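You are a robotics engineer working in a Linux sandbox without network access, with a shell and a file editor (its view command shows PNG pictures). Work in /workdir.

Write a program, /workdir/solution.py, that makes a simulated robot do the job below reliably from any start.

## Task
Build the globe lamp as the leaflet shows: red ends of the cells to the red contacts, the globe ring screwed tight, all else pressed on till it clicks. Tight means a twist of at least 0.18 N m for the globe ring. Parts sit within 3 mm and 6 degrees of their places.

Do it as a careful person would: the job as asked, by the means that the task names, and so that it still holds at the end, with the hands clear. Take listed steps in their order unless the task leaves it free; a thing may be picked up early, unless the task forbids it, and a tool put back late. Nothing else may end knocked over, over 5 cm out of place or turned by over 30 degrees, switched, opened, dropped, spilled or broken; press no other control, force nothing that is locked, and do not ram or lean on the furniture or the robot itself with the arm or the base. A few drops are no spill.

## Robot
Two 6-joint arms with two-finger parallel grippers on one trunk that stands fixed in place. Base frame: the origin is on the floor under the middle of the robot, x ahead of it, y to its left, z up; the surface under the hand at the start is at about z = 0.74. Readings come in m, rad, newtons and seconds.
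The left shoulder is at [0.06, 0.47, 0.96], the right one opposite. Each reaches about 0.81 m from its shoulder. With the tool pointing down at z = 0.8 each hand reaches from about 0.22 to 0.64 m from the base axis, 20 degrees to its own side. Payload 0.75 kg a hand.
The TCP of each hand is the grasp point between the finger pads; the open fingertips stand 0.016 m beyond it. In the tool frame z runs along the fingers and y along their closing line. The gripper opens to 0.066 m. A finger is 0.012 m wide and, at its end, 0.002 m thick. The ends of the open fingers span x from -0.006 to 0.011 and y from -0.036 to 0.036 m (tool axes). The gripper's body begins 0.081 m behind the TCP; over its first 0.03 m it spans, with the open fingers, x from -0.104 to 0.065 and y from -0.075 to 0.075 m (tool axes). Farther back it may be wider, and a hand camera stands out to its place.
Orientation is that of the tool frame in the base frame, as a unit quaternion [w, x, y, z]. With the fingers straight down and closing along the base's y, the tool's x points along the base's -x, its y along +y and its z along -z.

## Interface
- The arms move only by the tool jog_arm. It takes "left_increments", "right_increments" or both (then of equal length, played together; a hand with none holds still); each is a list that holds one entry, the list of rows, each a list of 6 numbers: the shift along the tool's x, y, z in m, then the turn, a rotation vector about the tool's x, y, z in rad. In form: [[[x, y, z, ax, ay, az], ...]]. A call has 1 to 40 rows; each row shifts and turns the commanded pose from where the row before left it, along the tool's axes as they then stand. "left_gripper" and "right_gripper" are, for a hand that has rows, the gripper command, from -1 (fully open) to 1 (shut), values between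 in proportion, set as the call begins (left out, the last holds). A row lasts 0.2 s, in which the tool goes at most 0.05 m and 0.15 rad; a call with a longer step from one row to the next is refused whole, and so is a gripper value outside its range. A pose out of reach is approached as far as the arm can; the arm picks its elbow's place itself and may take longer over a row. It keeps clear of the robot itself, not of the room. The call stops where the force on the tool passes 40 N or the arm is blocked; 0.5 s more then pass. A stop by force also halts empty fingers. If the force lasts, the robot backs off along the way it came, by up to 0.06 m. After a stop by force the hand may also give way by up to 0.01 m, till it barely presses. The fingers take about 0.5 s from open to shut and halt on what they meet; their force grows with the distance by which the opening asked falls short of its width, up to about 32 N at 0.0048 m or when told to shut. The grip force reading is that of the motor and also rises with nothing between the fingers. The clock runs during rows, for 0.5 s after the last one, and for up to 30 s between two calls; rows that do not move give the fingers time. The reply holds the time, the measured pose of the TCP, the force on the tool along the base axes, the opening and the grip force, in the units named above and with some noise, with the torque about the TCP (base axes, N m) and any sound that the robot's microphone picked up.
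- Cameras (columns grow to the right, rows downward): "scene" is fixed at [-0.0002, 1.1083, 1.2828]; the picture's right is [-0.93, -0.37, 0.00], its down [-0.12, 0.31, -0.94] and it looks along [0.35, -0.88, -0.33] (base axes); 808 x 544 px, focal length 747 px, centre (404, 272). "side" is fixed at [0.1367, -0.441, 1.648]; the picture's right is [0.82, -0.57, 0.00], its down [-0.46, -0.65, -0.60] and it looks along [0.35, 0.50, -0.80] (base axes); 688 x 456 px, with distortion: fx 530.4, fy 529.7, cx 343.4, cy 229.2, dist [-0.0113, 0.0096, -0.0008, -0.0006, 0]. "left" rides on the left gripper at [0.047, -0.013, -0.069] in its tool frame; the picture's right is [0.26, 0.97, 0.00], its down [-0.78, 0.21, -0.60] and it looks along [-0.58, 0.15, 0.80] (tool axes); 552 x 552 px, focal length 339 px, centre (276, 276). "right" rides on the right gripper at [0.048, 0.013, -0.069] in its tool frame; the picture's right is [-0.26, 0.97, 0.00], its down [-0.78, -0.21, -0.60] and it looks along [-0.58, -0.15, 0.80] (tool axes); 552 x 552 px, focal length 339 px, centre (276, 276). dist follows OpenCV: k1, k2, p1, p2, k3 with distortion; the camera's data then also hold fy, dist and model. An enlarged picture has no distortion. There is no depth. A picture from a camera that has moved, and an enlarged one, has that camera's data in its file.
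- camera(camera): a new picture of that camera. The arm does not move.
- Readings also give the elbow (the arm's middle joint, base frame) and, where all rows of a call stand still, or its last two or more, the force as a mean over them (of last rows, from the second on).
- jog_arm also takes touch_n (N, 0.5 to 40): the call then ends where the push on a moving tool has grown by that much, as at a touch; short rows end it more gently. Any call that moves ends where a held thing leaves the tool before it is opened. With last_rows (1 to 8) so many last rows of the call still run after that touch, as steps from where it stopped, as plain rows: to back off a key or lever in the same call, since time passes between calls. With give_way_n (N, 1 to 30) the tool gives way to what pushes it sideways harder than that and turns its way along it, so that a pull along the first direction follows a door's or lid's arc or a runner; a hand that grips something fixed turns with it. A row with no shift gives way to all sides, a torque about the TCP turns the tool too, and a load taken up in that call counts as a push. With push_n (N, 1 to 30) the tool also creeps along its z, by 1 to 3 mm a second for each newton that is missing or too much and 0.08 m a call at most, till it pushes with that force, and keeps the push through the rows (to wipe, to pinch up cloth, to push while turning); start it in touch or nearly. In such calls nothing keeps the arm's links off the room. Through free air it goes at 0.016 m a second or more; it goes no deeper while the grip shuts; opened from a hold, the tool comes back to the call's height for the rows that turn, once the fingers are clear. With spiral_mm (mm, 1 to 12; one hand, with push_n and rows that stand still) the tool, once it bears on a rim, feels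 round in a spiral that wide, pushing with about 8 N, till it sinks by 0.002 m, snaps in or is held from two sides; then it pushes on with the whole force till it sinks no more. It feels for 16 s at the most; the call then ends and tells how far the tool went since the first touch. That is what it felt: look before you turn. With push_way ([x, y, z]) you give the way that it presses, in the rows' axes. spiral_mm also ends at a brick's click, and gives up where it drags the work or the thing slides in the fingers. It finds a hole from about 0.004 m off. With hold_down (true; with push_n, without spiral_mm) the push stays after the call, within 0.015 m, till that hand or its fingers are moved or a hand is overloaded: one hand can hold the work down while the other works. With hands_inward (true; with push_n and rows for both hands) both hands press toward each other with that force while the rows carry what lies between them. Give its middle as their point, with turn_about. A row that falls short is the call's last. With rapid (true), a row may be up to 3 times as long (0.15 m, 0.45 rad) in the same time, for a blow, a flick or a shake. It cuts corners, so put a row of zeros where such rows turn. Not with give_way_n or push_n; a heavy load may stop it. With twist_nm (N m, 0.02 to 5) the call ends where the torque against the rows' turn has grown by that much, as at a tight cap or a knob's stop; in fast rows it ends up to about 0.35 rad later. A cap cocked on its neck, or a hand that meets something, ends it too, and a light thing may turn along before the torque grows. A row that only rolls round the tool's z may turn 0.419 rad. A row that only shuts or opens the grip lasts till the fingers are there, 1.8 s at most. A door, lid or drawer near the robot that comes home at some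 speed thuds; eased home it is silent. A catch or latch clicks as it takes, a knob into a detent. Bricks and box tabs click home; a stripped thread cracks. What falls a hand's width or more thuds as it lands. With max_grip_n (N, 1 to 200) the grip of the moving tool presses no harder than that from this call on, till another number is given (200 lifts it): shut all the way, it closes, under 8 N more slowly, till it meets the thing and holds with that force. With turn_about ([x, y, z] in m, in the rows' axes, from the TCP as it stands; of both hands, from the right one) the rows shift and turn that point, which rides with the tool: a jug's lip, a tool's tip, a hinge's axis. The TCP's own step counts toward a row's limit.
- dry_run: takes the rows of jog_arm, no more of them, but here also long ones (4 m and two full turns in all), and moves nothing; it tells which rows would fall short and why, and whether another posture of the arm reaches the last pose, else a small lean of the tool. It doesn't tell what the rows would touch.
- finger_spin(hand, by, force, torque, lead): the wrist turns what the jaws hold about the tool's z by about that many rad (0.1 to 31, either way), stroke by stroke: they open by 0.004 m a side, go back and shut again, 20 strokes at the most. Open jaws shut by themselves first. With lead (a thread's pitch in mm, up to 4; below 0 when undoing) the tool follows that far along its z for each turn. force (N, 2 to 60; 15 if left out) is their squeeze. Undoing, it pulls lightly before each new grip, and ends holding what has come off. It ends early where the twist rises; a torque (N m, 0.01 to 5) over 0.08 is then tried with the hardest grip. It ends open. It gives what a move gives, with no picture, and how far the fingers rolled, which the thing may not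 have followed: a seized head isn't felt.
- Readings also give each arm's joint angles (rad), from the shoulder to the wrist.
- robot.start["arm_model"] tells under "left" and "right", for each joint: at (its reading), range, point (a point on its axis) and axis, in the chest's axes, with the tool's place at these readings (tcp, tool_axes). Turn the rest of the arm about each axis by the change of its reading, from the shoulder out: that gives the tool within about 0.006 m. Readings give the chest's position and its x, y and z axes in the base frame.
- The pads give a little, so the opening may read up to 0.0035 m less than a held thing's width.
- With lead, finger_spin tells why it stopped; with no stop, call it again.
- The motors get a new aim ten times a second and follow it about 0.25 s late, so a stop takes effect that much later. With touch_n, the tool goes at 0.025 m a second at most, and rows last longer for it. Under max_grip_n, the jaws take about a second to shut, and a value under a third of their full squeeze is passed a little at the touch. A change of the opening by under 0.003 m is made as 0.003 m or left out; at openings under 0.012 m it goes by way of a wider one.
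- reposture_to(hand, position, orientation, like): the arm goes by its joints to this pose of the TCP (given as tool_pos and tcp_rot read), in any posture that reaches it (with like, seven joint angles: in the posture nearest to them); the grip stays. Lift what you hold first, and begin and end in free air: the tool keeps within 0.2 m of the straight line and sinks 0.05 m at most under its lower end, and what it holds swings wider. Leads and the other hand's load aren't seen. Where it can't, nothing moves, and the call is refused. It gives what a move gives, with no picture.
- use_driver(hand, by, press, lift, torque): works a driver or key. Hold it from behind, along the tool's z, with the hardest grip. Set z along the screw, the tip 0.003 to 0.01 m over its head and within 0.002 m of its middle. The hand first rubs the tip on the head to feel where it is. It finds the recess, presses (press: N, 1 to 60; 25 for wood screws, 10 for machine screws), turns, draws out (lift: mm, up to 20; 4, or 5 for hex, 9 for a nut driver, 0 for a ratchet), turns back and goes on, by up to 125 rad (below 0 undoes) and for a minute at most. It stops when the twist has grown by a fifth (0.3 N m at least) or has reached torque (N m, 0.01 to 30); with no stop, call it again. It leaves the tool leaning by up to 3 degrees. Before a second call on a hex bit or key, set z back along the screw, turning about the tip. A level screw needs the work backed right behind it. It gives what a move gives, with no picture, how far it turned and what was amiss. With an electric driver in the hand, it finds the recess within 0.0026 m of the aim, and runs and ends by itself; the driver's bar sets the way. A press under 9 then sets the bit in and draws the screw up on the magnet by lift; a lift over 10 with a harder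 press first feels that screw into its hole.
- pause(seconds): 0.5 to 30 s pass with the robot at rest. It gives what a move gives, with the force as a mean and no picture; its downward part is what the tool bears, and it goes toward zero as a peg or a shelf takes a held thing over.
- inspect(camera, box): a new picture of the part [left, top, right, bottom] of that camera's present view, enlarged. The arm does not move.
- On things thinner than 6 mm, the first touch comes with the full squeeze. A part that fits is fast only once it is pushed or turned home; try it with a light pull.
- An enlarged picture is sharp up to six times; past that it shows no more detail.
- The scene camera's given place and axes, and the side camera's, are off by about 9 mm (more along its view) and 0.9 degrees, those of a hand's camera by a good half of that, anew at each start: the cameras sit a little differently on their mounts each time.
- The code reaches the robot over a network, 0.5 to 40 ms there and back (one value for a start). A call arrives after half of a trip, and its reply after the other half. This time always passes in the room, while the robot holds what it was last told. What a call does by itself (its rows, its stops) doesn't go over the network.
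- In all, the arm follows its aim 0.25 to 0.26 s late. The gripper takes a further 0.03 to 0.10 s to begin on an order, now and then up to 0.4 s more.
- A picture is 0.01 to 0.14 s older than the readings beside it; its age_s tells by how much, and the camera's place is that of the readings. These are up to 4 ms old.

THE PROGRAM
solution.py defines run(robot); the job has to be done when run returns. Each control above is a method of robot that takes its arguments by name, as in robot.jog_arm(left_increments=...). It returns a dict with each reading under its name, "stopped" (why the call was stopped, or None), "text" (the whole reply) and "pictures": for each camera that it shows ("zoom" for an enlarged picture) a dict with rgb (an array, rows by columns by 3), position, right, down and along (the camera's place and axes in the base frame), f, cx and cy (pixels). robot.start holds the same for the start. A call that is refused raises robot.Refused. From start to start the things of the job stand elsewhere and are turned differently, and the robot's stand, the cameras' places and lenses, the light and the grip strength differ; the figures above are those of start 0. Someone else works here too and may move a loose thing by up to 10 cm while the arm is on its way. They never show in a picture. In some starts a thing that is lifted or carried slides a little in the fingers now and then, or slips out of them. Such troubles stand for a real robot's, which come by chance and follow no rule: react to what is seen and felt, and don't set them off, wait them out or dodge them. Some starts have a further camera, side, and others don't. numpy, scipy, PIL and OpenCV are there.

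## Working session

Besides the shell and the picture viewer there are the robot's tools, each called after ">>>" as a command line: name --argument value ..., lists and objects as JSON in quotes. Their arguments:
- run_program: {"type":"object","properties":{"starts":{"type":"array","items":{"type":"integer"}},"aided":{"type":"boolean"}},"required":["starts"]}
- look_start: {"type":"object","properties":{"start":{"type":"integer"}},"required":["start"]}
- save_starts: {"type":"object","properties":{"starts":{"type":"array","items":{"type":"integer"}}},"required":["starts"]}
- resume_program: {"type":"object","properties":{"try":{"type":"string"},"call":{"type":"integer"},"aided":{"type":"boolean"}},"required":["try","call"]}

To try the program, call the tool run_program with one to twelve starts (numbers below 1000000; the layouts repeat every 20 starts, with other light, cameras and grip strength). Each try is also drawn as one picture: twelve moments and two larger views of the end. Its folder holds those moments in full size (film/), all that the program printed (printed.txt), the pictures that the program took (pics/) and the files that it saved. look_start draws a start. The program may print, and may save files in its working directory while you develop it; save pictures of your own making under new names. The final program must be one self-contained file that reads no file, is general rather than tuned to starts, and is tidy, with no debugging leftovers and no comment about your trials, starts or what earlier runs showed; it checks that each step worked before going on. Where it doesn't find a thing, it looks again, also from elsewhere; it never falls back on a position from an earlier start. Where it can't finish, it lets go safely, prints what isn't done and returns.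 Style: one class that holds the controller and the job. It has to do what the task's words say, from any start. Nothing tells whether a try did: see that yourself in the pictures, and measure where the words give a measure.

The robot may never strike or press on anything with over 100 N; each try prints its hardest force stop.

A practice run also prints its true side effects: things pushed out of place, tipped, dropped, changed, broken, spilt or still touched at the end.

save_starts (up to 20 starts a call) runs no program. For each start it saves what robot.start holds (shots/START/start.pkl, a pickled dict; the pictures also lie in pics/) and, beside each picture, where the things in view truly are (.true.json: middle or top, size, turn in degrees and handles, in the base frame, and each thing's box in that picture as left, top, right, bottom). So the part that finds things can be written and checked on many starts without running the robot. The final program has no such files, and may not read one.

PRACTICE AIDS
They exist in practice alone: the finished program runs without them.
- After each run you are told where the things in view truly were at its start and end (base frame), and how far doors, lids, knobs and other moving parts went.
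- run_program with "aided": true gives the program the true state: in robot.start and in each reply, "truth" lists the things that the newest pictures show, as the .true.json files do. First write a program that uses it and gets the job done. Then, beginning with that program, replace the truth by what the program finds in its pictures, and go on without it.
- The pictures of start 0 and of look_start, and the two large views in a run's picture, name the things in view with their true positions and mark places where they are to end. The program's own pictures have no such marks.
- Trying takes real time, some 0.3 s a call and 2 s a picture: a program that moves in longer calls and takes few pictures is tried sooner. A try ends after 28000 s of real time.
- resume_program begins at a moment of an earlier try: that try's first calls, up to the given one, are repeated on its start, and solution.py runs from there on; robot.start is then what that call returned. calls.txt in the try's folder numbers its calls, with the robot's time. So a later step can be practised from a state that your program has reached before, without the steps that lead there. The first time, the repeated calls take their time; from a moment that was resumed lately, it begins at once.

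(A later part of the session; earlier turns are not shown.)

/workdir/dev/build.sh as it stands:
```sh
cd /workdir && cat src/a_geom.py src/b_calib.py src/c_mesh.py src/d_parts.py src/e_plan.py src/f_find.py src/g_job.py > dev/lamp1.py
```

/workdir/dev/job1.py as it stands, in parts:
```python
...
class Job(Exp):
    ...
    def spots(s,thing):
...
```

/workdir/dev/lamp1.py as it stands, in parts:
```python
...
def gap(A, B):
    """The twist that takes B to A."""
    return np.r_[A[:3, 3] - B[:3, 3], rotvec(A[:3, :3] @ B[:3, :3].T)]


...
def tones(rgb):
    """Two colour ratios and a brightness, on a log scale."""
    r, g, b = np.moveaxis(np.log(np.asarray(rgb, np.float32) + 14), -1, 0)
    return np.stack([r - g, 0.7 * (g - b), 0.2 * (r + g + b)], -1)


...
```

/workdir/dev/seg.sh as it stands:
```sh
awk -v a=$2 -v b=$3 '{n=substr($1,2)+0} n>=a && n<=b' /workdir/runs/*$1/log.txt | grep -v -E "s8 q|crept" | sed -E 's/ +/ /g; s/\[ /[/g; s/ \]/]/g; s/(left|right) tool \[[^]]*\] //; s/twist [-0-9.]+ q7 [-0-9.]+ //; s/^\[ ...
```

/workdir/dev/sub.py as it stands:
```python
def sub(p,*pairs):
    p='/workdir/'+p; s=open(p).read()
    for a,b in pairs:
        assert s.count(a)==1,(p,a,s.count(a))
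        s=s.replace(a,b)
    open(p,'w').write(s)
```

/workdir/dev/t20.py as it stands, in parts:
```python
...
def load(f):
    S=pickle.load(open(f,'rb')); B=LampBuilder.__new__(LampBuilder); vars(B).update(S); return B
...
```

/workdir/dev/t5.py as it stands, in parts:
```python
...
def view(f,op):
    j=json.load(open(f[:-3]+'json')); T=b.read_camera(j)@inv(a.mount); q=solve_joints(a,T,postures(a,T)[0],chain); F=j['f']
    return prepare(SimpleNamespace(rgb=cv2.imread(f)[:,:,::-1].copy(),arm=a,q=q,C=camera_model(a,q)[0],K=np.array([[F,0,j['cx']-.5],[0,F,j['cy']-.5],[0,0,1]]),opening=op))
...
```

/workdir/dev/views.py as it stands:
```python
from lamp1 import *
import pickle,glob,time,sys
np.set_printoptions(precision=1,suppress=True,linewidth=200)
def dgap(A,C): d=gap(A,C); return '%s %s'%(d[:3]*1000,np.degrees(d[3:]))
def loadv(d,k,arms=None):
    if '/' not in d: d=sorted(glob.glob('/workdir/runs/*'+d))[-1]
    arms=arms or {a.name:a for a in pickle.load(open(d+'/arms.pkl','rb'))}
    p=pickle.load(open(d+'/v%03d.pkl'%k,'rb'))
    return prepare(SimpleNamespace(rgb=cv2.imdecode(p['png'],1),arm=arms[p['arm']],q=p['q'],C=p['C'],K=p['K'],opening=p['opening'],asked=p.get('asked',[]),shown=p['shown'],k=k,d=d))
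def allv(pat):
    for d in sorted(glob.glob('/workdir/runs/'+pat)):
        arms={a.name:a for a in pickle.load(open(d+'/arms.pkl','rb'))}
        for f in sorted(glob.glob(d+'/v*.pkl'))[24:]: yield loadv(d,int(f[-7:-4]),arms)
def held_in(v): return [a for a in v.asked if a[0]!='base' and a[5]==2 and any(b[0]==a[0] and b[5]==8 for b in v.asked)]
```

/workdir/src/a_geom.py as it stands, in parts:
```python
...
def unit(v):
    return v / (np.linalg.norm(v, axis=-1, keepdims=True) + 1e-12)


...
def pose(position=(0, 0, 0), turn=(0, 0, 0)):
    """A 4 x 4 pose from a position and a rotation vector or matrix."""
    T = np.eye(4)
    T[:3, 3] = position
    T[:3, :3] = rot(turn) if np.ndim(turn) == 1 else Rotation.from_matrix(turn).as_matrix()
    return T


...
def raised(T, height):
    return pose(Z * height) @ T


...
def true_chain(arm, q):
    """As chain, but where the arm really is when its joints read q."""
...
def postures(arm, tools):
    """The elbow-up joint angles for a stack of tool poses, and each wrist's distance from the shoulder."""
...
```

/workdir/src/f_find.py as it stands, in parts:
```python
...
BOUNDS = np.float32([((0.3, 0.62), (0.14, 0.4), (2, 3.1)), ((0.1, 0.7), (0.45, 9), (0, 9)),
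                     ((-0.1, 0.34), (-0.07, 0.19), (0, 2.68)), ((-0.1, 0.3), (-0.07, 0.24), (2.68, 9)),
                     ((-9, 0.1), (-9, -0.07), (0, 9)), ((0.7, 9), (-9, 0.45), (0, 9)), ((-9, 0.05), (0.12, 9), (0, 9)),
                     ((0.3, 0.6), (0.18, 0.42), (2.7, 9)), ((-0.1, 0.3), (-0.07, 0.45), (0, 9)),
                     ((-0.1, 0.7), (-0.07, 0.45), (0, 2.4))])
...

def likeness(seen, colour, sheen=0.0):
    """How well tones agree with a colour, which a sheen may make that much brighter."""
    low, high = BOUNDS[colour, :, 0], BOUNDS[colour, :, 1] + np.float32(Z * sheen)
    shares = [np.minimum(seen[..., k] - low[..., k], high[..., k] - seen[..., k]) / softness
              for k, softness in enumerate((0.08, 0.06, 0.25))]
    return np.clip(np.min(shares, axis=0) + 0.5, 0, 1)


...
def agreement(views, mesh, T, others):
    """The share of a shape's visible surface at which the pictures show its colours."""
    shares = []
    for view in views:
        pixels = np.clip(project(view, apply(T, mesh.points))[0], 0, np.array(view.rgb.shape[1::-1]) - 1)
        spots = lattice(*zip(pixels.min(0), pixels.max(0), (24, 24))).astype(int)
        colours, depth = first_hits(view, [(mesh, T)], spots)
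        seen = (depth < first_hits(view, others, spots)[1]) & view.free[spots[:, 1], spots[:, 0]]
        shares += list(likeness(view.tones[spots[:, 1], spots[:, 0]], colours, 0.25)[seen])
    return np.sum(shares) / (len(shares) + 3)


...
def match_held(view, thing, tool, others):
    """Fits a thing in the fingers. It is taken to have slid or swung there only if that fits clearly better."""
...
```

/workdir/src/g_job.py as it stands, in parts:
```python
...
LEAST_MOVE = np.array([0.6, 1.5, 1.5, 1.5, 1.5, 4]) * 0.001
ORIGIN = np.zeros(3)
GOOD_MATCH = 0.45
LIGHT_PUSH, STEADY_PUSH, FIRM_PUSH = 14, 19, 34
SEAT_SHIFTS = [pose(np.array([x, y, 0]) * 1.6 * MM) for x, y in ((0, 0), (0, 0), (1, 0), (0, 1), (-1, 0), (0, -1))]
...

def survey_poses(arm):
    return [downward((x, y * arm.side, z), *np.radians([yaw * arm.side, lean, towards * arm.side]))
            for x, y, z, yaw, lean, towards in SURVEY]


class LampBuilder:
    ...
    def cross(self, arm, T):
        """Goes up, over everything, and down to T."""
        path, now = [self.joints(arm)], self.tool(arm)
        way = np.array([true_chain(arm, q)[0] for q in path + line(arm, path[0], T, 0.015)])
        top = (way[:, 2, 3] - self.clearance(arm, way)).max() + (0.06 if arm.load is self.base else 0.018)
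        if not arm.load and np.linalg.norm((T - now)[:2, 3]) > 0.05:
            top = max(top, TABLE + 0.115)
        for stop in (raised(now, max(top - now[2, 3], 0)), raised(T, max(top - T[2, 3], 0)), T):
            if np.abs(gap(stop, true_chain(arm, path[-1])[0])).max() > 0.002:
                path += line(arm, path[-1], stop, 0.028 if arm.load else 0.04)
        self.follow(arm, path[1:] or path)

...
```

View /workdir/dev/a.jpg

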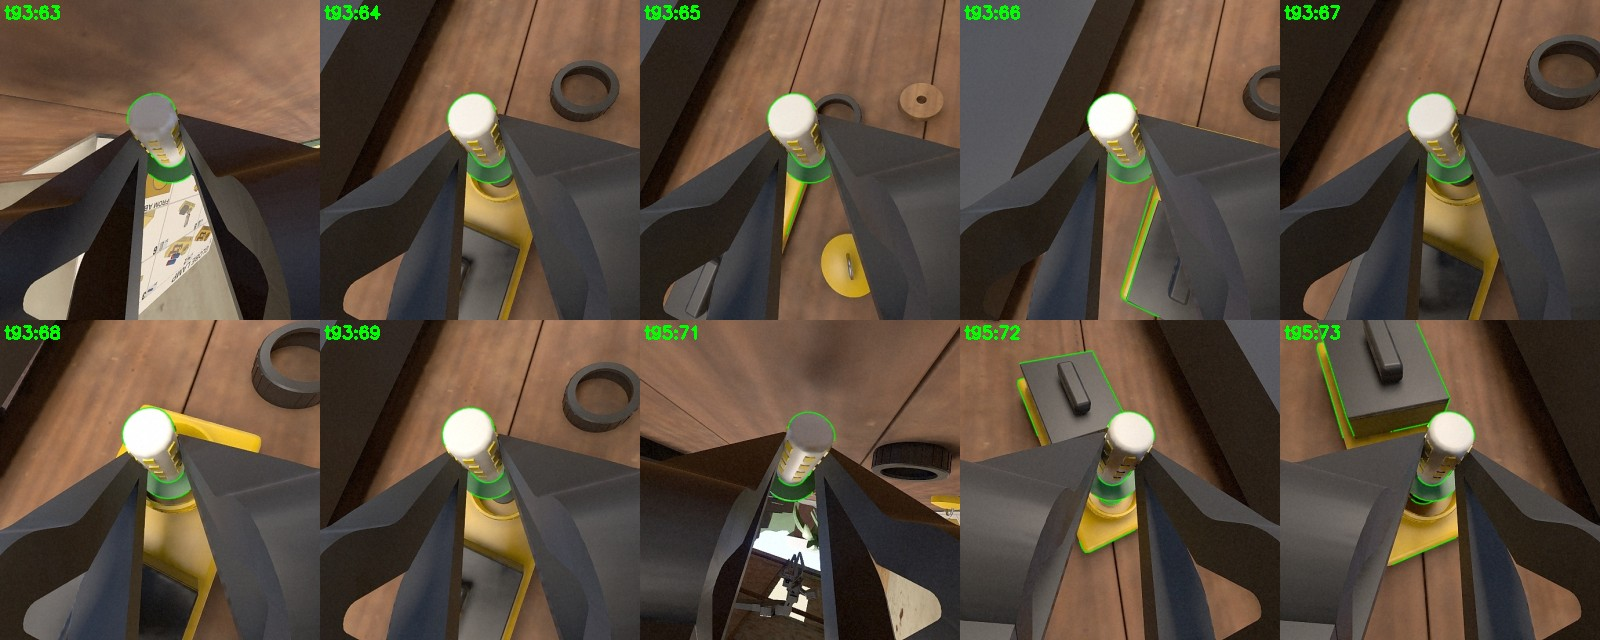

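```bash
cd /workdir/dev; python3 - <<'E'
from sub import sub
sub('src/f_find.py',('''def likeness(seen, colour, sheen=0.0):
    """How well tones agree with a colour, which a sheen may make that much brighter."""
    low, high = BOUNDS[colour, :, 0], BOUNDS[colour, :, 1] + np.float32(Z * sheen)
''','''def likeness(seen, colour, sheen=0.0, shade=0.0):
    """How well tones agree with a colour, which sheen or shade may make that much brighter or darker."""
    low, high = BOUNDS[colour, :, 0] - np.float32(Z * shade), BOUNDS[colour, :, 1] + np.float32(Z * sheen)
'''),('''        shares += list(likeness(view.tones[spots[:, 1], spots[:, 0]], colours, 0.25)[seen])
''','''        backlit = view.C[2, 2] > -0.3
        shares += list(likeness(view.tones[spots[:, 1], spots[:, 0]], colours, 0.25, 1.5 * backlit)[seen])
'''))
E
sh build.sh
cat > t30.py <<'E'
from views import *
for run in sys.argv[1:]:
    d='/workdir/runs/'+run
    arms={a.name:a for a in pickle.load(open(d+'/arms.pkl','rb'))}
    for f in sorted(glob.glob(d+'/v*.pkl')):
        p=pickle.load(open(f,'rb')); k=int(f[-7:-4])
        for a in p['asked']:
            if a[0]=='held' and p['C'][2,2]>-0.3:
                v=loadv(d,k,arms)
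                t=SimpleNamespace(kind=a[1],mesh=a[2],T=a[3])
                T,q=match_held(v,t,a[4],a[5])
                if a[7]<0.75 or q<0.75 or np.abs(gap(T,a[6])[:3]).max()>0.001: print(run,k,a[1],'up %.2f was q %.2f now %.2f'%(p['C'][2,2],a[7],q),(gap(a[6],a[3])[:3]*1000).round(1),(gap(T,a[3])[:3]*1000).round(1),flush=True)
E
python3 t30.py $(cd ../runs; ls -d 03[5-7]_start* 040*)
```

```text
035_start61 52 stick up -0.08 was q 0.54 now 0.61 [-0.1 -0.9  0.3] [-0.1 -0.9  0.3]
035_start68 52 stick up -0.08 was q 0.63 now 0.78 [0.1 0.6 0. ] [0.  0.7 0. ]
035_start78 57 stick up -0.11 was q 0.63 now 0.72 [ 0.1  0.6 -0.4] [ 0.1  0.5 -0.4]
035_start79 63 stick up 0.05 was q 0.67 now 0.77 [0.2 0.6 0.3] [0.2 0.6 0.3]
035_start79 64 stick up 0.05 was q 0.67 now 0.80 [0.4 0.2 0.1] [0.3 0.2 0.1]
035_start79 70 stick up 0.13 was q 0.64 now 0.74 [-0.2 -0.1 -4. ] [-0.2 -0.2 -4.1]
035_start79 71 stick up 0.11 was q 0.73 now 0.80 [ 0.2 -0.   0. ] [ 0.2 -0.  -0. ]
035_start79 77 stick up 0.08 was q 0.63 now 0.73 [0.2 0.5 0.3] [0.2 0.5 0.3]
035_start79 78 stick up 0.08 was q 0.65 now 0.77 [0.3 0.2 0.1] [0.4 0.2 0.1]
035_start81 52 stick up -0.05 was q 0.46 now 0.53 [0.7 1.1 0.4] [0.7 1.1 0.4]
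036_start82 59 stick up 0.06 was q 0.74 now 0.87 [ 0.   0.  -0.1] [ 0.   0.  -0.1]
036_start82 65 stick up 0.11 was q 0.66 now 0.82 [-0.5  0.3 -2.8] [-0.5  0.3 -2.8]
036_start82 66 stick up 0.08 was q 0.67 now 0.84 [ 0. -0. -0.] [ 0.  -0.  -0.1]
036_start83 57 stick up -0.09 was q 0.61 now 0.66 [-0.1  0.4 -0. ] [-0.  -0.4  0. ]
036_start84 52 stick up -0.22 was q 0.72 now 0.72 [-0.3  0.2  0.8] [-0.4  0.2  0.8]
036_start84 53 stick up -0.22 was q 0.66 now 0.66 [0.2 0.4 0.1] [0.2 0.4 0.1]
036_start85 52 stick up -0.10 was q 0.67 now 0.84 [-0.4  0.1  1.5] [-0.5 -0.1  1.5]
036_start87 52 stick up -0.02 was q 0.54 now 0.68 [ 0.1 -0.1 -0.7] [ 0.1  0.  -0.7]
037_start82 71 stick up -0.09 was q 0.55 now 0.67 [ 0.3 -0.   0.4] [0.1 0.2 0.4]
037_start88 68 stick up -0.10 was q 0.61 now 0.73 [ 0.2 -0.3  0. ] [ 0.3 -0.4  0. ]
037_start89 57 stick up 0.09 was q 0.63 now 0.73 [0.1 0.2 0.2] [0.1 0.3 0.2]
037_start89 58 stick up 0.10 was q 0.61 now 0.68 [0.2 0.1 0.1] [0.2 0.1 0.1]
037_start90 58 stick up 0.11 was q 0.54 now 0.66 [ 0.3 -1.6  0.6] [ 0.3 -1.8  0.6]
037_start90 59 stick up 0.11 was q 0.62 now 0.68 [-0.1 -0.4  0.2] [-0.  -0.7  0.2]
037_start90 60 stick up 0.10 was q 0.11 now 0.20 [ 0.1 -0.6  1.2] [ 0.1 -0.3  1.3]
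037_start90 65 stick up -0.13 was q 0.51 now 0.59 [ 0.4 -1.2 -0.3] [ 0.4 -1.2 -0.3]
037_start90 76 stick up 0.10 was q 0.59 now 0.70 [0.  0.2 0.2] [0.  0.2 0.2]
037_start90 77 stick up 0.09 was q 0.63 now 0.69 [-0.  -0.6  0.1] [-0.  -0.5  0.1]
037_start91 64 stick up 0.07 was q 0.74 now 0.84 [-0.2 -0.1  0.2] [-0.2 -0.1  0.2]
040_start92 53 stick up 0.09 was q 0.53 now 0.71 [-0.5 -0.1 -0.3] [-0.6 -0.2 -0.4]
040_start92 54 stick up 0.08 was q 0.65 now 0.70 [ 0.  -0.3 -0.1] [ 0.1 -0.2 -0.1]
040_start94 53 stick up 0.09 was q 0.62 now 0.76 [0.1 0.1 0.1] [0.1 0.1 0.1]
040_start94 54 stick up 0.09 was q 0.55 now 0.70 [-0.  -0.1 -0. ] [-0.  -0.1 -0. ]
040_start95 64 stick up 0.10 was q 0.47 now 0.56 [3.7 6.2 2.8] [3.7 6.3 2.8]
040_start95 65 stick up 0.12 was q 0.48 now 0.57 [-1.  -1.3 -0.9] [-1.  -1.3 -0.9]
040_start95 66 stick up 0.12 was q 0.34 now 0.40 [-3.5 -5.3  1.6] [-3.5 -5.3  1.6]
040_start95 71 stick up -0.14 was q 0.67 now 0.72 [ 0.1 -0.1 -0.2] [ 0.1 -0.1 -0.2]
040_start95 99 hat up -0.27 was q 0.73 now 0.72 [0.1 0.2 0.6] [0.1 0.2 0.7]
040_start96 52 stick up -0.07 was q 0.69 now 0.81 [ 0.3 -1.2 -0.3] [ 0.3 -1.2 -0.3]
040_start97 57 stick up 0.09 was q 0.64 now 0.80 [0.3 0.3 0.2] [0.3 0.3 0.2]
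040_start97 58 stick up 0.10 was q 0.68 now 0.80 [0.1 0.1 0.1] [0.1 0.1 0.1]
```

```bash
cd /workdir/dev; sh seg.sh 040_start93 78 100 | cut -c1-200; sed -n '/^def postures/,/^def line/p' ../src/a_geom.py; sed -n '/^def line/,$p' ../src/a_geom.py; cat > t31.py <<'E'
from views import *
d='/workdir/runs/040_start93'
arms={a.name:a for a in pickle.load(open(d+'/arms.pkl','rb'))}
for n,name,aim,q,F,M,lags in pickle.load(open(d+'/data.pkl','rb')):
    if 62<=n<=95:
        a=arms[name]; T=true_chain(a,q)[0]
        print(n,name,(T[:3,3]*1000-(0,0,740)).round(),'reach %.3f'%postures(a,T)[1],np.degrees(q).round(),F,'|F| %.0f'%np.linalg.norm(F))
E
python3 t31.py
```

```text
78 match base pic [30] s6 q 0.86 col 0.93 [2.8 2.7 -0.2] [0. 0. -0.9]
78 PICK base left cost 6.8 w 48 lean 16>16 [596.2 75.9 -0.2] tilt 0.0 yaw -98.0 -> [310. 0. 0.] tilt 0.0 yaw -90.0
81 match base pic [31] s6 q 0.82 col 0.80 [-1.7 -0.2 -0.] [-0. 0. 0.1]
83 match base pic [32] s2 q 0.81 col 0.79 [-0.2 -0.4 -0.1] [-0. 0. 0.]
87 settle 2 [-0.9 0.8 -0.4] [0.2 0.5 0.3]
88 shut F [12.7 -9.5 6.3] open 49.6
90 held base pic [33] q 0.80 [-0.6 -0.2 0.] [-0.3 -0.1 -0.4] slid 0.4 swung -0
90 SET_DOWN base left lean 15 [310. 0. 0.] tilt 0.0 yaw -90.0
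92 held base pic [34] q 0.81 [-0. -0. -0.] [-0.2 -0.1 -0.] slid 0.6 swung -0
98 match base pic [35] s6 q 0.81 col 0.75 [4.2 4. -0.6] [-0. 0. -0.7]
98 PICK cell right cost 0.1 w 18 lean 0>0 [432.4 -135.1 17.] tilt 90.1 yaw -68.4 -> [330.7 -34.1 35.5] tilt 90.0 yaw -90.7
def postures(arm, tools):
    """The elbow-up joint angles for a stack of tool poses, and each wrist's distance from the shoulder."""
    e = arm.errors
    mount = rot(np.r_[e[3:5], 0])
    closing, along = tools[..., :3, 1] @ mount, tools[..., :3, 2] @ mount
    wrist = (tools[..., :3, 3] - arm.shoulder - e[:3]) @ mount - arm.hand_length * along
    reach, out = np.linalg.norm(wrist, axis=-1), unit(wrist * (1, 1, 0))
    half_bend = np.arccos(np.minimum(reach / ARM_LENGTH, 1))
    slope = np.arccos(wrist[..., 2] / reach) + half_bend
    forearm = np.sin(slope)[..., None] * out + np.cos(slope)[..., None] * Z
    hinge = unit(np.cross(forearm, along))
    q = np.stack([-arm.side * np.arctan2(out[..., 1], out[..., 0]), slope - 2 * half_bend - ELBOW_OFFSET,
                  2 * half_bend + ELBOW_OFFSET, arm.side * angle_about(-forearm, np.cross(Z, out), hinge),
                  angle_about(hinge, forearm, along), arm.side * angle_about(-along, hinge, closing)], -1)
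    return q - e[5:11] - np.r_[0, e[11:15] * STRETCHED_TORQUES, 0], reach


def joint_limits(arm):
    """The joints' ranges, short of their stops and of the postures in which two of them line up."""
    return (np.maximum(arm.range[:, 0] + 0.02, (-2, -2, 0.4, -1.7, 0.16, -4)),
            np.minimum(arm.range[:, 1] - 0.02, (2, 2, 2.8, 1.7, 4, 4)))


def joints_for(arm, T):
    """The joint angles that put the tool at T, or near it where it is out of reach."""
    q, _ = postures(arm, T)
    limited = np.clip(q, *joint_limits(arm))
    limited[1] -= (limited[2] - q[2]) / 2
    exact = solve_joints(arm, T, q) if (limited == q).all() else None
    return np.clip(limited, *joint_limits(arm)) if exact is None else exact


def line(arm, q, T, step):
def line(arm, q, T, step):
    """Joint angles that take the tool along a straight line to T, easing in and out."""
    start, goal, path = true_chain(arm, q)[0], joints_for(arm, T), []
    shift = (true_chain(arm, goal)[0] - start)[:3, 3]
    count = max(np.linalg.norm(shift) / step, np.abs(goal - q).max() / (3.5 * step))
    for t in np.linspace(0, 1, int(1.3 * count) + 3)[1:]:
        t = 0.6 * t * t * (3 - 2 * t) + 0.4 * t
        guess = q + t * (goal - q)
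        point = solve_joints(arm, pose(start[:3, 3] + t * shift, true_chain(arm, guess)[0][:3, :3]), guess)
        path.append(guess if point is None or np.abs(point - guess).max() > 0.8 else point)
    return path
62 left [596. 122.  66.] reach 0.585 [35. 60. 41. -5. 62.  8.] [-13.8   9.5   3.7] |F| 17
63 left [600. 121.  46.] reach 0.587 [35. 63. 39. -5. 60.  8.] [-12.9   7.3   4.3] |F| 15
64 left [599. 123.  45.] reach 0.588 [34. 63. 39. -5. 61.  8.] [-23.7  15.4   1.6] |F| 28
65 left [600. 123.  45.] reach 0.588 [34. 63. 39. -5. 61.  8.] [-3.2  1.6  2.4] |F| 4
66 left [596. 126.  56.] reach 0.591 [34. 63. 37. -5. 65.  7.] [ -0.2  -0.3 -10.9] |F| 11
68 left [584. 125. 122.] reach 0.595 [35. 58. 33. -5. 76.  8.] [-25.3  17.4  -4.7] |F| 31
69 left [575. 125. 123.] reach 0.592 [36. 57. 36. -6. 76. 10.] [-25.5  18.   -4.9] |F| 32
70 left [575. 125. 124.] reach 0.592 [36. 57. 36. -6. 76. 10.] [-25.5  18.2  -4.4] |F| 32
71 left [600. 125.  57.] reach 0.595 [34. 65. 33. -5. 68.  7.] [ 2.4 -3.4  2.8] |F| 5
73 left [602. 124.  44.] reach 0.595 [34. 66. 33. -5. 66.  8.] [-2.1  3.1  6.7] |F| 8
74 left [603. 124.  47.] reach 0.595 [34. 66. 32. -5. 66.  8.] [-26.6  18.9   0.1] |F| 33
75 left [604. 124.  47.] reach 0.595 [34. 66. 32. -5. 66.  8.] [-13.6   9.2   1.5] |F| 16
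76 left [593. 129.  65.] reach 0.588 [34. 61. 39. -5. 66.  8.] [ 28.5 -18.7  -3.5] |F| 34
77 left [593. 129.  65.] reach 0.588 [34. 61. 39. -5. 66.  8.] [12.3 -7.9 -6.6] |F| 16
79 left [593. 129.  65.] reach 0.588 [34. 61. 39. -5. 66.  8.] [11.8 -7.7 -6. ] |F| 15
80 left [589. 129.  75.] reach 0.580 [  36.   58.   44.  -10.   62. -155.] [-2.9  2.4 -5.7] |F| 7
82 left [593. 125.  76.] reach 0.584 [  36.   59.   42.  -10.   63. -155.] [-22.5  18.    1.6] |F| 29
84 left [593. 124.  76.] reach 0.584 [  36.   59.   42.  -10.   63. -155.] [-5.1  2.6  2.7] |F| 6
85 left [595. 127.  45.] reach 0.585 [  36.   62.   41.   -9.   61. -155.] [-20.4  13.6   3.1] |F| 25
86 left [597. 125.  44.] reach 0.587 [  36.   63.   40.   -9.   61. -155.] [-21.9  16.8   2.6] |F| 28
87 left [594. 127.  43.] reach 0.587 [  36.   63.   40.   -9.   62. -155.] [-15.7  13.3   1.8] |F| 21
88 left [594. 127.  43.] reach 0.588 [  36.   63.   39.   -9.   63. -155.] [12.7 -9.5  6.3] |F| 17
89 left [592. 127.  60.] reach 0.590 [  36.   62.   38.   -9.   66. -155.] [-1.8  1.4 -9.7] |F| 10
91 left [303.  53.  68.] reach 0.459 [  67.   33.   92.  -21.   48. -107.] [-0.2 -3.1  3.1] |F| 4
93 left [305.  51.  44.] reach 0.462 [  66.   37.   92.  -22.   46. -107.] [-5.1 12.9  4. ] |F| 14
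94 left [308.  52.  43.] reach 0.461 [  66.   37.   92.  -23.   45. -106.] [  4.3 -12.3  -1.9] |F| 13
95 left [308.  52.  43.] reach 0.461 [  66.   37.   92.  -23.   45. -106.] [ 3.1 -7.1 -2.1] |F| 8
```

```bash
cd /workdir/runs; grep -c "force on the tool" 02[5-9]*/log.txt 0[34]*/log.txt | grep -v ":0"; cd ../dev; cat > t32.py <<'E'
from views import *
rows=[]
for d in sorted(glob.glob('/workdir/runs/03[1-9]*')+glob.glob('/workdir/runs/04*')):
    try: arms={a.name:a for a in pickle.load(open(d+'/arms.pkl','rb'))}
    except Exception: continue
    best=(0,)
    for n,name,aim,q,F,M,lags in pickle.load(open(d+'/data.pkl','rb')):
        if q[2]<0.85:
            a=arms[name]; T=true_chain(a,q)[0]; rows.append((postures(a,T)[1],np.hypot(*F[:2]),np.degrees(q[2])))
            best=max(best,(rows[-1][0],n,rows[-1][1],T[2,3]-0.74))
    if best[0]>0.585: print(d[-11:],np.round(best,3).tolist())
rows=np.array(rows)
for lo in np.arange(0.57,0.61,0.005):
    m=(rows[:,0]>=lo)&(rows[:,0]<lo+0.005)
    if m.any(): print('%.3f'%lo,m.sum(),'q %.0f'%rows[m,2].mean(),np.percentile(rows[m,1],[50,90,100]).round())
E
python3 t32.py
```

```text
031_start47/log.txt:2
036_start82/log.txt:5
038_start83/log.txt:2
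039_start84/log.txt:1
040_start93/log.txt:4
033_start47 [0.592, 202.0, 32.671, 0.139]
033_start53 [0.592, 78.0, 1.077, 0.063]
033_start57 [0.591, 127.0, 8.31, 0.053]
034_start57 [0.593, 124.0, 23.48, 0.052]
034_start61 [0.588, 278.0, 14.871, 0.016]
034_start70 [0.592, 164.0, 31.899, 0.118]
035_start80 [0.588, 193.0, 32.401, 0.138]
037_start89 [0.585, 166.0, 2.955, 0.069]
037_start90 [0.602, 171.0, 29.744, 0.116]
039_start84 [0.59, 247.0, 31.653, 0.132]
040_start93 [0.595, 75.0, 16.42, 0.047]
040_start97 [0.588, 128.0, 3.302, 0.049]
0.570 30 q 48 [24. 26. 27.]
0.575 70 q 47 [21. 28. 30.]
0.580 76 q 44 [13. 29. 32.]
0.585 36 q 40 [21. 31. 34.]
0.590 21 q 36 [20. 32. 33.]
0.595 2 q 32 [25. 31. 33.]
0.600 1 q 25 [30. 30. 30.]
```

```bash
cd /workdir/runs; for r in 031_start47 036_start82 038_start83; do echo "## $r"; grep -B3 "\*\* .*force on the tool" $r/log.txt | cut -c1-170; done
```

```text
## 031_start47
[155 313]    crept [-0.1  0.   0.3]
[155 313]      match cover pic [46] s6 q 0.64 col 0.86 [-0.1  0.  -0.1] [-0.  0. -0.]
[157 315]      match cover pic [47] s2 q 0.62 col 0.87 [-0.2 -0.   0.1] [-0.  0.  0.]
[163 320]    ** jog_arm {'stops so far': '1, the hardest at 44 N', 'stopped in row 2 (right hand)': 'the force on the tool passed its limit at 44 N (the readings are from
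## 036_start82
[424 751]    crept [-0.4  0.2 -0.1]
[424 751]      held ring pic [93] q 0.84 [-1.1 -1.   2.1] [-4.8  3.7  0.4] slid 3.6
[424 751]      match base pic [93] s2 q 0.59 col 0.71 [-0.2  0.1 -0.4] [-0.  -0.   0.1]
[426 758]    ** jog_arm {'stopped in row 2 (right hand)': 'the force on the tool passed its limit at 40 N (the readings are from after the stop); the commanded pose is no
--
[431 772]    crept [-0.1  0.6 -0.2]
[431 772]      held ring pic [95] q 0.51 [ 1.   0.7 -2.3] [ 0.4 -1.1  0. ] slid 2.3
[431 772]      match base pic [95] s2 q 0.55 col 0.78 [-0.7  0.6 -0.5] [ 0.  -0.   0.6]
[434 782]    ** jog_arm {'stopped in row 2 (right hand)': 'the force on the tool passed its limit at 40 N (the readings are from after the stop); the commanded pose is no
--
[436 789]    crept [-0.5  0.1 -0.4]
[436 789]      held ring pic [96] q 0.65 [0.4 0.9 1.2] [-47.   30.8   2.4] slid 9.4
[440 818]    ** jog_arm {'right hand out of reach, approached as far as the arm can': "row 38 (row 38: the arm would meet the robot's body; short by 0.004 m and 0.017 rad
[443 840]    ** jog_arm {'right hand out of reach, approached as far as the arm can': 'row 7 (row 7: joint 2 at its end (1 is at the shoulder); short by 0.021 m and 0.105
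## 038_start83
[325 659]      match cover pic [90] s15 q 0.32 col 0.89 [-0.3  6.5  0.2] [ -0.   -0.  -10.6]
[327 661]      match cover pic [91] s2 q 0.52 col 0.92 [-2.3  2.4  0.1] [-0.  -0.  -0.4]
[327 661]      match cover pic [91] s15 q 0.26 col 0.87 [0.2 3.9 0.1] [  0.    0.  -12.4]
[331 665]    ** jog_arm {'stopped in row 2 (left hand)': 'the force on the tool passed its limit at 40 N (the readings are from after the stop); the commanded pose is now
```

```bash
cd /workdir/dev; python3 - <<'E'
from sub import sub
sub('src/g_job.py',('''        for stop in (raised(now, max(top - now[2, 3], 0)), raised(T, max(top - T[2, 3], 0)), T):
''','''        for stop in (aloft(arm, now, top), aloft(arm, T, top), T):
'''),('''def survey_poses(arm):
''','''def aloft(arm, T, height):
    """A tool pose raised to a height, and drawn in so far that a nearly straight arm needn't stretch for it."""
    high = raised(T, max(height - T[2, 3], 0))
    excess = postures(arm, high)[1] - max(postures(arm, T)[1], EASY_REACH)
    return pose(unit((arm.shoulder - T[:3, 3]) * (1, 1, 0)) * np.clip(excess, 0, 0.02)) @ high


def survey_poses(arm):
'''),('''ORIGIN = np.zeros(3)
''','''ORIGIN = np.zeros(3)
EASY_REACH = 0.58
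'''))
E
sh build.sh; cat ../src/a_geom.py | head -150; cat ../src/b_calib.py
```

```text
"""Builds the globe lamp with two arms, guided by the hand cameras."""
from types import SimpleNamespace

import cv2
import numpy as np
from scipy.spatial import ConvexHull
from scipy.spatial.transform import Rotation

MM = 0.001
TABLE = 0.74
X, Y, Z = np.eye(3)
JOINTS = [0, 1, 3, 4, 5, 6]
ARM_LENGTH, ELBOW_OFFSET = 0.606, 0.196
STRETCHED_TORQUES = np.array([9.0, 3.3, 0, 0.5])


# ---------------------------------------------------------------- poses

def unit(v):
    return v / (np.linalg.norm(v, axis=-1, keepdims=True) + 1e-12)


def rot(vector):
    return Rotation.from_rotvec(vector).as_matrix()


def rotvec(matrix):
    return Rotation.from_matrix(matrix[:3, :3]).as_rotvec()


def pose(position=(0, 0, 0), turn=(0, 0, 0)):
    """A 4 x 4 pose from a position and a rotation vector or matrix."""
    T = np.eye(4)
    T[:3, 3] = position
    T[:3, :3] = rot(turn) if np.ndim(turn) == 1 else Rotation.from_matrix(turn).as_matrix()
    return T


def inv(T):
    return np.linalg.inv(T)


def apply(T, points):
    return np.asarray(points) @ T[:3, :3].T + T[:3, 3]


def nudged(T, twist):
    """T shifted by twist[:3] and turned about its own origin by twist[3:], in base axes."""
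    return pose(T[:3, 3] + twist[:3], rot(twist[3:]) @ T[:3, :3])


def gap(A, B):
    """The twist that takes B to A."""
    return np.r_[A[:3, 3] - B[:3, 3], rotvec(A[:3, :3] @ B[:3, :3].T)]


def raised(T, height):
    return pose(Z * height) @ T


def lean_of(tools):
    return np.arccos(np.clip(-tools[..., 2, 2], -1, 1))


def lifted(tools, height):
    """Tool poses that are a height higher: back along their fingers, or straight up where those lean far."""
    way, tools = np.where(lean_of(tools)[..., None] > 0.9, -Z, tools[..., :3, 2]), tools.copy()
    tools[..., :3, 3] += way * (height / way[..., 2])[..., None]
    return tools


def heading(T):
    return np.arctan2(T[1, 0], T[0, 0])


def flat(x, y, yaw=0.0, z=TABLE):
    return pose((x, y, z), Z * yaw)


def downward(position, yaw, lean=0.0, towards=0.0):
    """A tool pose whose camera looks along yaw and whose fingers lean towards a direction."""
    leaning = rot(lean * np.array([np.sin(towards), -np.cos(towards), 0]))
    return pose(position, leaning @ rot(Z * yaw) @ np.diag([-1.0, 1, -1]))


def angle_about(axis, a, b):
    return np.arctan2((np.cross(a, b) * axis).sum(-1), (a * b).sum(-1))


def wrap(angle):
    return (angle + np.pi) % (2 * np.pi) - np.pi


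def cauchy(error, scale):
    return 1 / (1 + (error / scale) ** 2)


# ---------------------------------------------------------------- arm kinematics
# An arm's errors: mount shift (3), mount tilt (2), joint offsets (6), sag of four joints (4),
# camera shift (3) and camera turn (3).

ERROR_SPREAD = np.r_[0.004, 0.004, 0.008, [0.008] * 2, [0.012] * 3, [0.06] * 3, [0.003] * 4,
                     [0.006] * 3, [0.007] * 3]


def chain(arm, q):
    """The nominal tool pose at joint angles q, with each joint's axis and a point on it."""
    turns = Rotation.from_rotvec(arm.axes * (q - arm.at)[:, None]).as_matrix()
    R, t = np.eye(3), np.zeros(3)
    axes, points = np.empty((6, 3)), np.empty((6, 3))
    for i in range(6):
        axes[i], points[i] = R @ arm.axes[i], R @ arm.points[i] + t
        R = R @ turns[i]
        t = points[i] - R @ arm.points[i]
    T = np.eye(4)
    T[:3, :3], T[:3, 3] = R, t
    return T @ arm.tool_at, axes, points


def twists(axes, points, at):
    """How a frame at the given place moves for a turn about each axis (one column each)."""
    return np.vstack([np.cross(axes, at - points).T, axes.T])


def weight_torques(T, axes, points):
    """Rough torques of the arm's own weight on its second to fifth joint."""
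    masses = np.array([(points[1] + points[2]) / 2, (points[2] + points[4]) / 2, (points[4] + T[:3, 3]) / 2])
    levers = [(masses[first:] - points[j]).sum(0) for j, first in ((1, 0), (2, 1), (3, 2), (4, 2))]
    return (axes[1:5] * np.cross(levers, -7.5 * Z)).sum(1)


def true_chain(arm, q):
    """As chain, but where the arm really is when its joints read q."""
    e = arm.errors
    sag = np.r_[0, e[11:15] * weight_torques(*chain(arm, q)), 0]
    T, axes, points = chain(arm, q + e[5:11] + sag)
    mount = pose(arm.shoulder + e[:3], np.r_[e[3:5], 0]) @ pose(-arm.shoulder)
    return mount @ T, axes @ mount[:3, :3].T, apply(mount, points)


def camera_mount(arm):
    return nudged(arm.mount, arm.errors[15:])


def camera_model(arm, q):
    """The hand camera's true pose at q and its derivative by the arm's errors."""
    T, axes, points = true_chain(arm, q)
    C = T @ camera_mount(arm)
    joints = twists(axes, points, C[:3, 3])
    return C, np.hstack([np.eye(6, 3), twists(np.eye(2, 3), arm.shoulder, C[:3, 3]), joints,


# ---------------------------------------------------------------- pictures
# A view holds a picture (rgb), its intrinsics (K), its camera pose (C), its arm and that arm's joints.

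MAP_CORNER, MAP_STEP, MAP_SHAPE = np.array([0.1, -0.75]), 1.0 * MM, (800, 1500)


def project(view, points):
    """Pixels and depths of points of the base frame."""
    local = (np.asarray(points) - view.C[:3, 3]) @ view.C[:3, :3]
    depth = local[..., 2]
    return local[..., :2] / np.maximum(depth, 1e-3)[..., None] * view.K[0, 0] + view.K[:2, 2], depth


def rays(view, pixels):
    local = (np.asarray(pixels, float) - view.K[:2, 2]) / view.K[0, 0]
    return local @ view.C[:3, :2].T + view.C[:3, 2]


def on_plane(view, pixels, z=TABLE):
    d = rays(view, pixels)
    return view.C[:3, 3] + d * (z - view.C[2, 3]) / d[..., 2:]


def map_points(step=1, z=TABLE):
    rows, cols = np.mgrid[:MAP_SHAPE[0]:step, :MAP_SHAPE[1]:step] * MAP_STEP
    return np.dstack([rows + MAP_CORNER[0], cols + MAP_CORNER[1], np.full(rows.shape, z)])


def map_to_picture(view, z=TABLE, step=1):
    """The homography from a map of the plane at height z (rows along x) to a view's picture."""
    x, y, height = np.r_[MAP_CORNER, z] - view.C[:3, 3]
    s = MAP_STEP * step
    return view.K @ view.C[:3, :3].T @ np.array([[0, s, x], [s, 0, y], [0, 0, height]])


def to_map(view, image, z=TABLE, step=1):
    """An image of the view's size as seen from straight above on the plane at height z."""
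    H = map_to_picture(view, z, step)
    shape = (MAP_SHAPE[0] // step, MAP_SHAPE[1] // step)
    out = cv2.warpPerspective(image, H, shape[::-1], flags=cv2.INTER_LINEAR | cv2.WARP_INVERSE_MAP)
    ahead = np.float32(H[2, 0] * np.arange(shape[1])) + np.float32(H[2, 1] * np.arange(shape[0]) + H[2, 2])[:, None] > 0.02
    return cv2.copyTo(out, ahead.view(np.uint8))


def steep(view, limit):
    """Which pixels look down within a limit (the cosine to the vertical)."""
    rows, cols = np.indices(view.rgb.shape[:2])
    return unit(rays(view, np.dstack([cols, rows])))[..., 2] < -limit


def table_colour(views):
    """The commonest lit colour straight under the cameras."""
    seen = np.vstack([v.rgb[:140:4, ::4].reshape(-1, 3) for v in views]).astype(float)
    return np.median(seen[seen.max(1) > 60], axis=0)


def table_mask(view, colour):
    ratio = np.log((cv2.GaussianBlur(view.rgb, (0, 0), 1.5) + 4.0) / (colour + 4))
    like = (np.ptp(ratio, axis=2) < 0.3) & (np.abs(ratio.mean(2)) < 0.8)
    closed = cv2.morphologyEx(like.astype(np.uint8), cv2.MORPH_CLOSE, np.ones((9, 9), np.uint8))
    return cv2.erode(closed, np.ones((7, 7), np.uint8)) & steep(view, 0.43)


def grain(view, mask):
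    """The table's grain on the map, and where it is valid."""
    valid = (to_map(view, mask.astype(np.float32)) > 0.99).astype(np.float32)
    grey = to_map(view, np.log(cv2.GaussianBlur(view.rgb.sum(2, dtype=np.float32), (0, 0), 0.7) + 30)) * valid
    fine, coarse = (cv2.GaussianBlur(grey, (0, 0), s) / (cv2.GaussianBlur(valid, (0, 0), s) + 1e-6) for s in (0.9, 8))
    return np.clip(128 + 950 * (fine - coarse) * valid, 0, 255).astype(np.uint8), valid.astype(np.uint8)


def map_pixels(view, spots):
    return cv2.perspectiveTransform(np.asarray(spots, float)[None], map_to_picture(view))[0]


def rough_matches(views, grains):
    """Pixel pairs of the same spots of the table, for camera poses that are still degrees off."""
    sift, matcher, found, pairs = cv2.SIFT_create(1200, contrastThreshold=0.02), cv2.BFMatcher(), [], []
    for image, valid in grains:
        keys = {k.pt: cv2.KeyPoint(*k.pt, k.size, 0, k.response, k.octave)
                for k in sift.detect(image, cv2.erode(valid, np.ones((11, 11), np.uint8)))}
        keys, descriptors = sift.compute(image, list(keys.values()))
        found.append((np.array([k.pt for k in keys]), descriptors))
    for i, (a, first) in enumerate(found):
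        for j, (b, second) in enumerate(found[:i]):
            if min(len(a), len(b)) < 20:
                continue
            good = np.array([(m.queryIdx, m.trainIdx) for m, other in matcher.knnMatch(first, second, 2)
                             if m.distance < 0.8 * other.distance
                             and np.abs(a[m.queryIdx] - b[m.trainIdx]).max() * MAP_STEP < 0.1])
            if len(good) >= 12:
                _, agree = cv2.findHomography(a[good[:, 0]], b[good[:, 1]], cv2.RANSAC, 1.5)
                good = good[agree[:, 0] > 0]
            if len(good) >= 12:
                pairs.append((i, j, map_pixels(views[i], a[good[:, 0]]), map_pixels(views[j], b[good[:, 1]])))
    return pairs


def fine_matches(views, grains):
    """Many exact pixel pairs, for camera poses that are nearly right."""
    inner = [cv2.erode(valid, np.ones((31, 31), np.uint8))[::16, ::16] > 0 for _, valid in grains]
    pairs = []
    for i in range(len(views)):
        for j in range(i):
            a = np.argwhere(inner[i] & inner[j])[:, ::-1].astype(np.float32) * 16
            if len(a) < 6:
                continue
            b, ok, error = cv2.calcOpticalFlowPyrLK(grains[i][0], grains[j][0], a, None, winSize=(29, 29), maxLevel=0)
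            good = (ok[:, 0] > 0) & (np.abs(a - b).max(1) < 4) & (error[:, 0] <= np.percentile(error, 85))
            if good.sum() >= 5:
                pairs.append((i, j, map_pixels(views[i], a[good]), map_pixels(views[j], b[good])))
    return pairs


def ground_shift(view, pixels):
    """Where pixels lie on the table, and how that moves with the camera."""
    points = on_plane(view, pixels)
    d = points - view.C[:3, 3]
    slide = np.concatenate([np.broadcast_to(np.eye(2), (len(d), 2, 2)), -d[:, :2, None] / d[:, 2:, None]], 2)
    return points[:, :2], np.concatenate([slide, np.cross(d[:, None], slide)], 2)


def adjust(arms, views, pairs, scales):
    """Finds the arms' errors and the views' poses that make the matches agree; gives the median miss."""
    count, size = 6 * len(views), len(ERROR_SPREAD)
    own = {arm.name: count + size * k + np.arange(size) for k, arm in enumerate(arms)}
    stray = 1 / np.repeat([0.3 * MM, 0.0012], 3)
    misses = [np.array([np.inf])]
    for scale in scales:
        H, g, misses = np.zeros((count + size * len(arms),) * 2), np.zeros(count + size * len(arms)), misses[:1]

        def add(index, J, residual):
            H[np.ix_(index, index)] += J.T @ J
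            g[index] += J.T @ residual

        for i, j, a, b in pairs:
            (first, Ja), (second, Jb) = ground_shift(views[i], a), ground_shift(views[j], b)
            residual, J = first - second, np.concatenate([Ja, -Jb], 2)
            heights = views[i].C[2, 3] + views[j].C[2, 3] - 2 * TABLE
            J[:, :, [2, 8]] -= residual[:, :, None] / heights
            misses.append(np.linalg.norm(residual, axis=1))
            spread = scale * heights / 0.5
            weight = np.sqrt(cauchy(misses[-1], spread)) / (2 * spread)
            add(np.r_[6 * i:6 * i + 6, 6 * j:6 * j + 6], (J * weight[:, None, None]).reshape(-1, 12),
                (residual * weight[:, None]).ravel())
        for i, view in enumerate(views):
            C, J = camera_model(view.arm, view.q)
            add(np.r_[6 * i:6 * i + 6, own[view.arm.name]], np.hstack([np.eye(6), -J]) * stray[:, None],
                gap(view.C, C) * stray)
        for arm in arms:
            add(own[arm.name], np.diag(1 / ERROR_SPREAD), arm.errors / ERROR_SPREAD)
        step = -np.linalg.solve(H, g)
        for i, view in enumerate(views):
            view.C = nudged(view.C, step[6 * i:6 * i + 6])
        for arm in arms:
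            arm.errors = arm.errors + step[own[arm.name]]
    return np.median(np.concatenate(misses))


def calibrate(arms, views):
    """Learns the arms' errors from the table's grain; gives the median miss of the matches."""
    colour = table_colour(views)
    masks = [table_mask(view, colour) for view in views]
    for match, scales in ((rough_matches, np.geomspace(30, 0.6, 10)), (fine_matches, np.geomspace(1, 0.35, 5))):
        pairs = match(views, [grain(view, mask) for view, mask in zip(views, masks)])
        miss = adjust(arms, views, pairs, scales * MM)
    return miss
```

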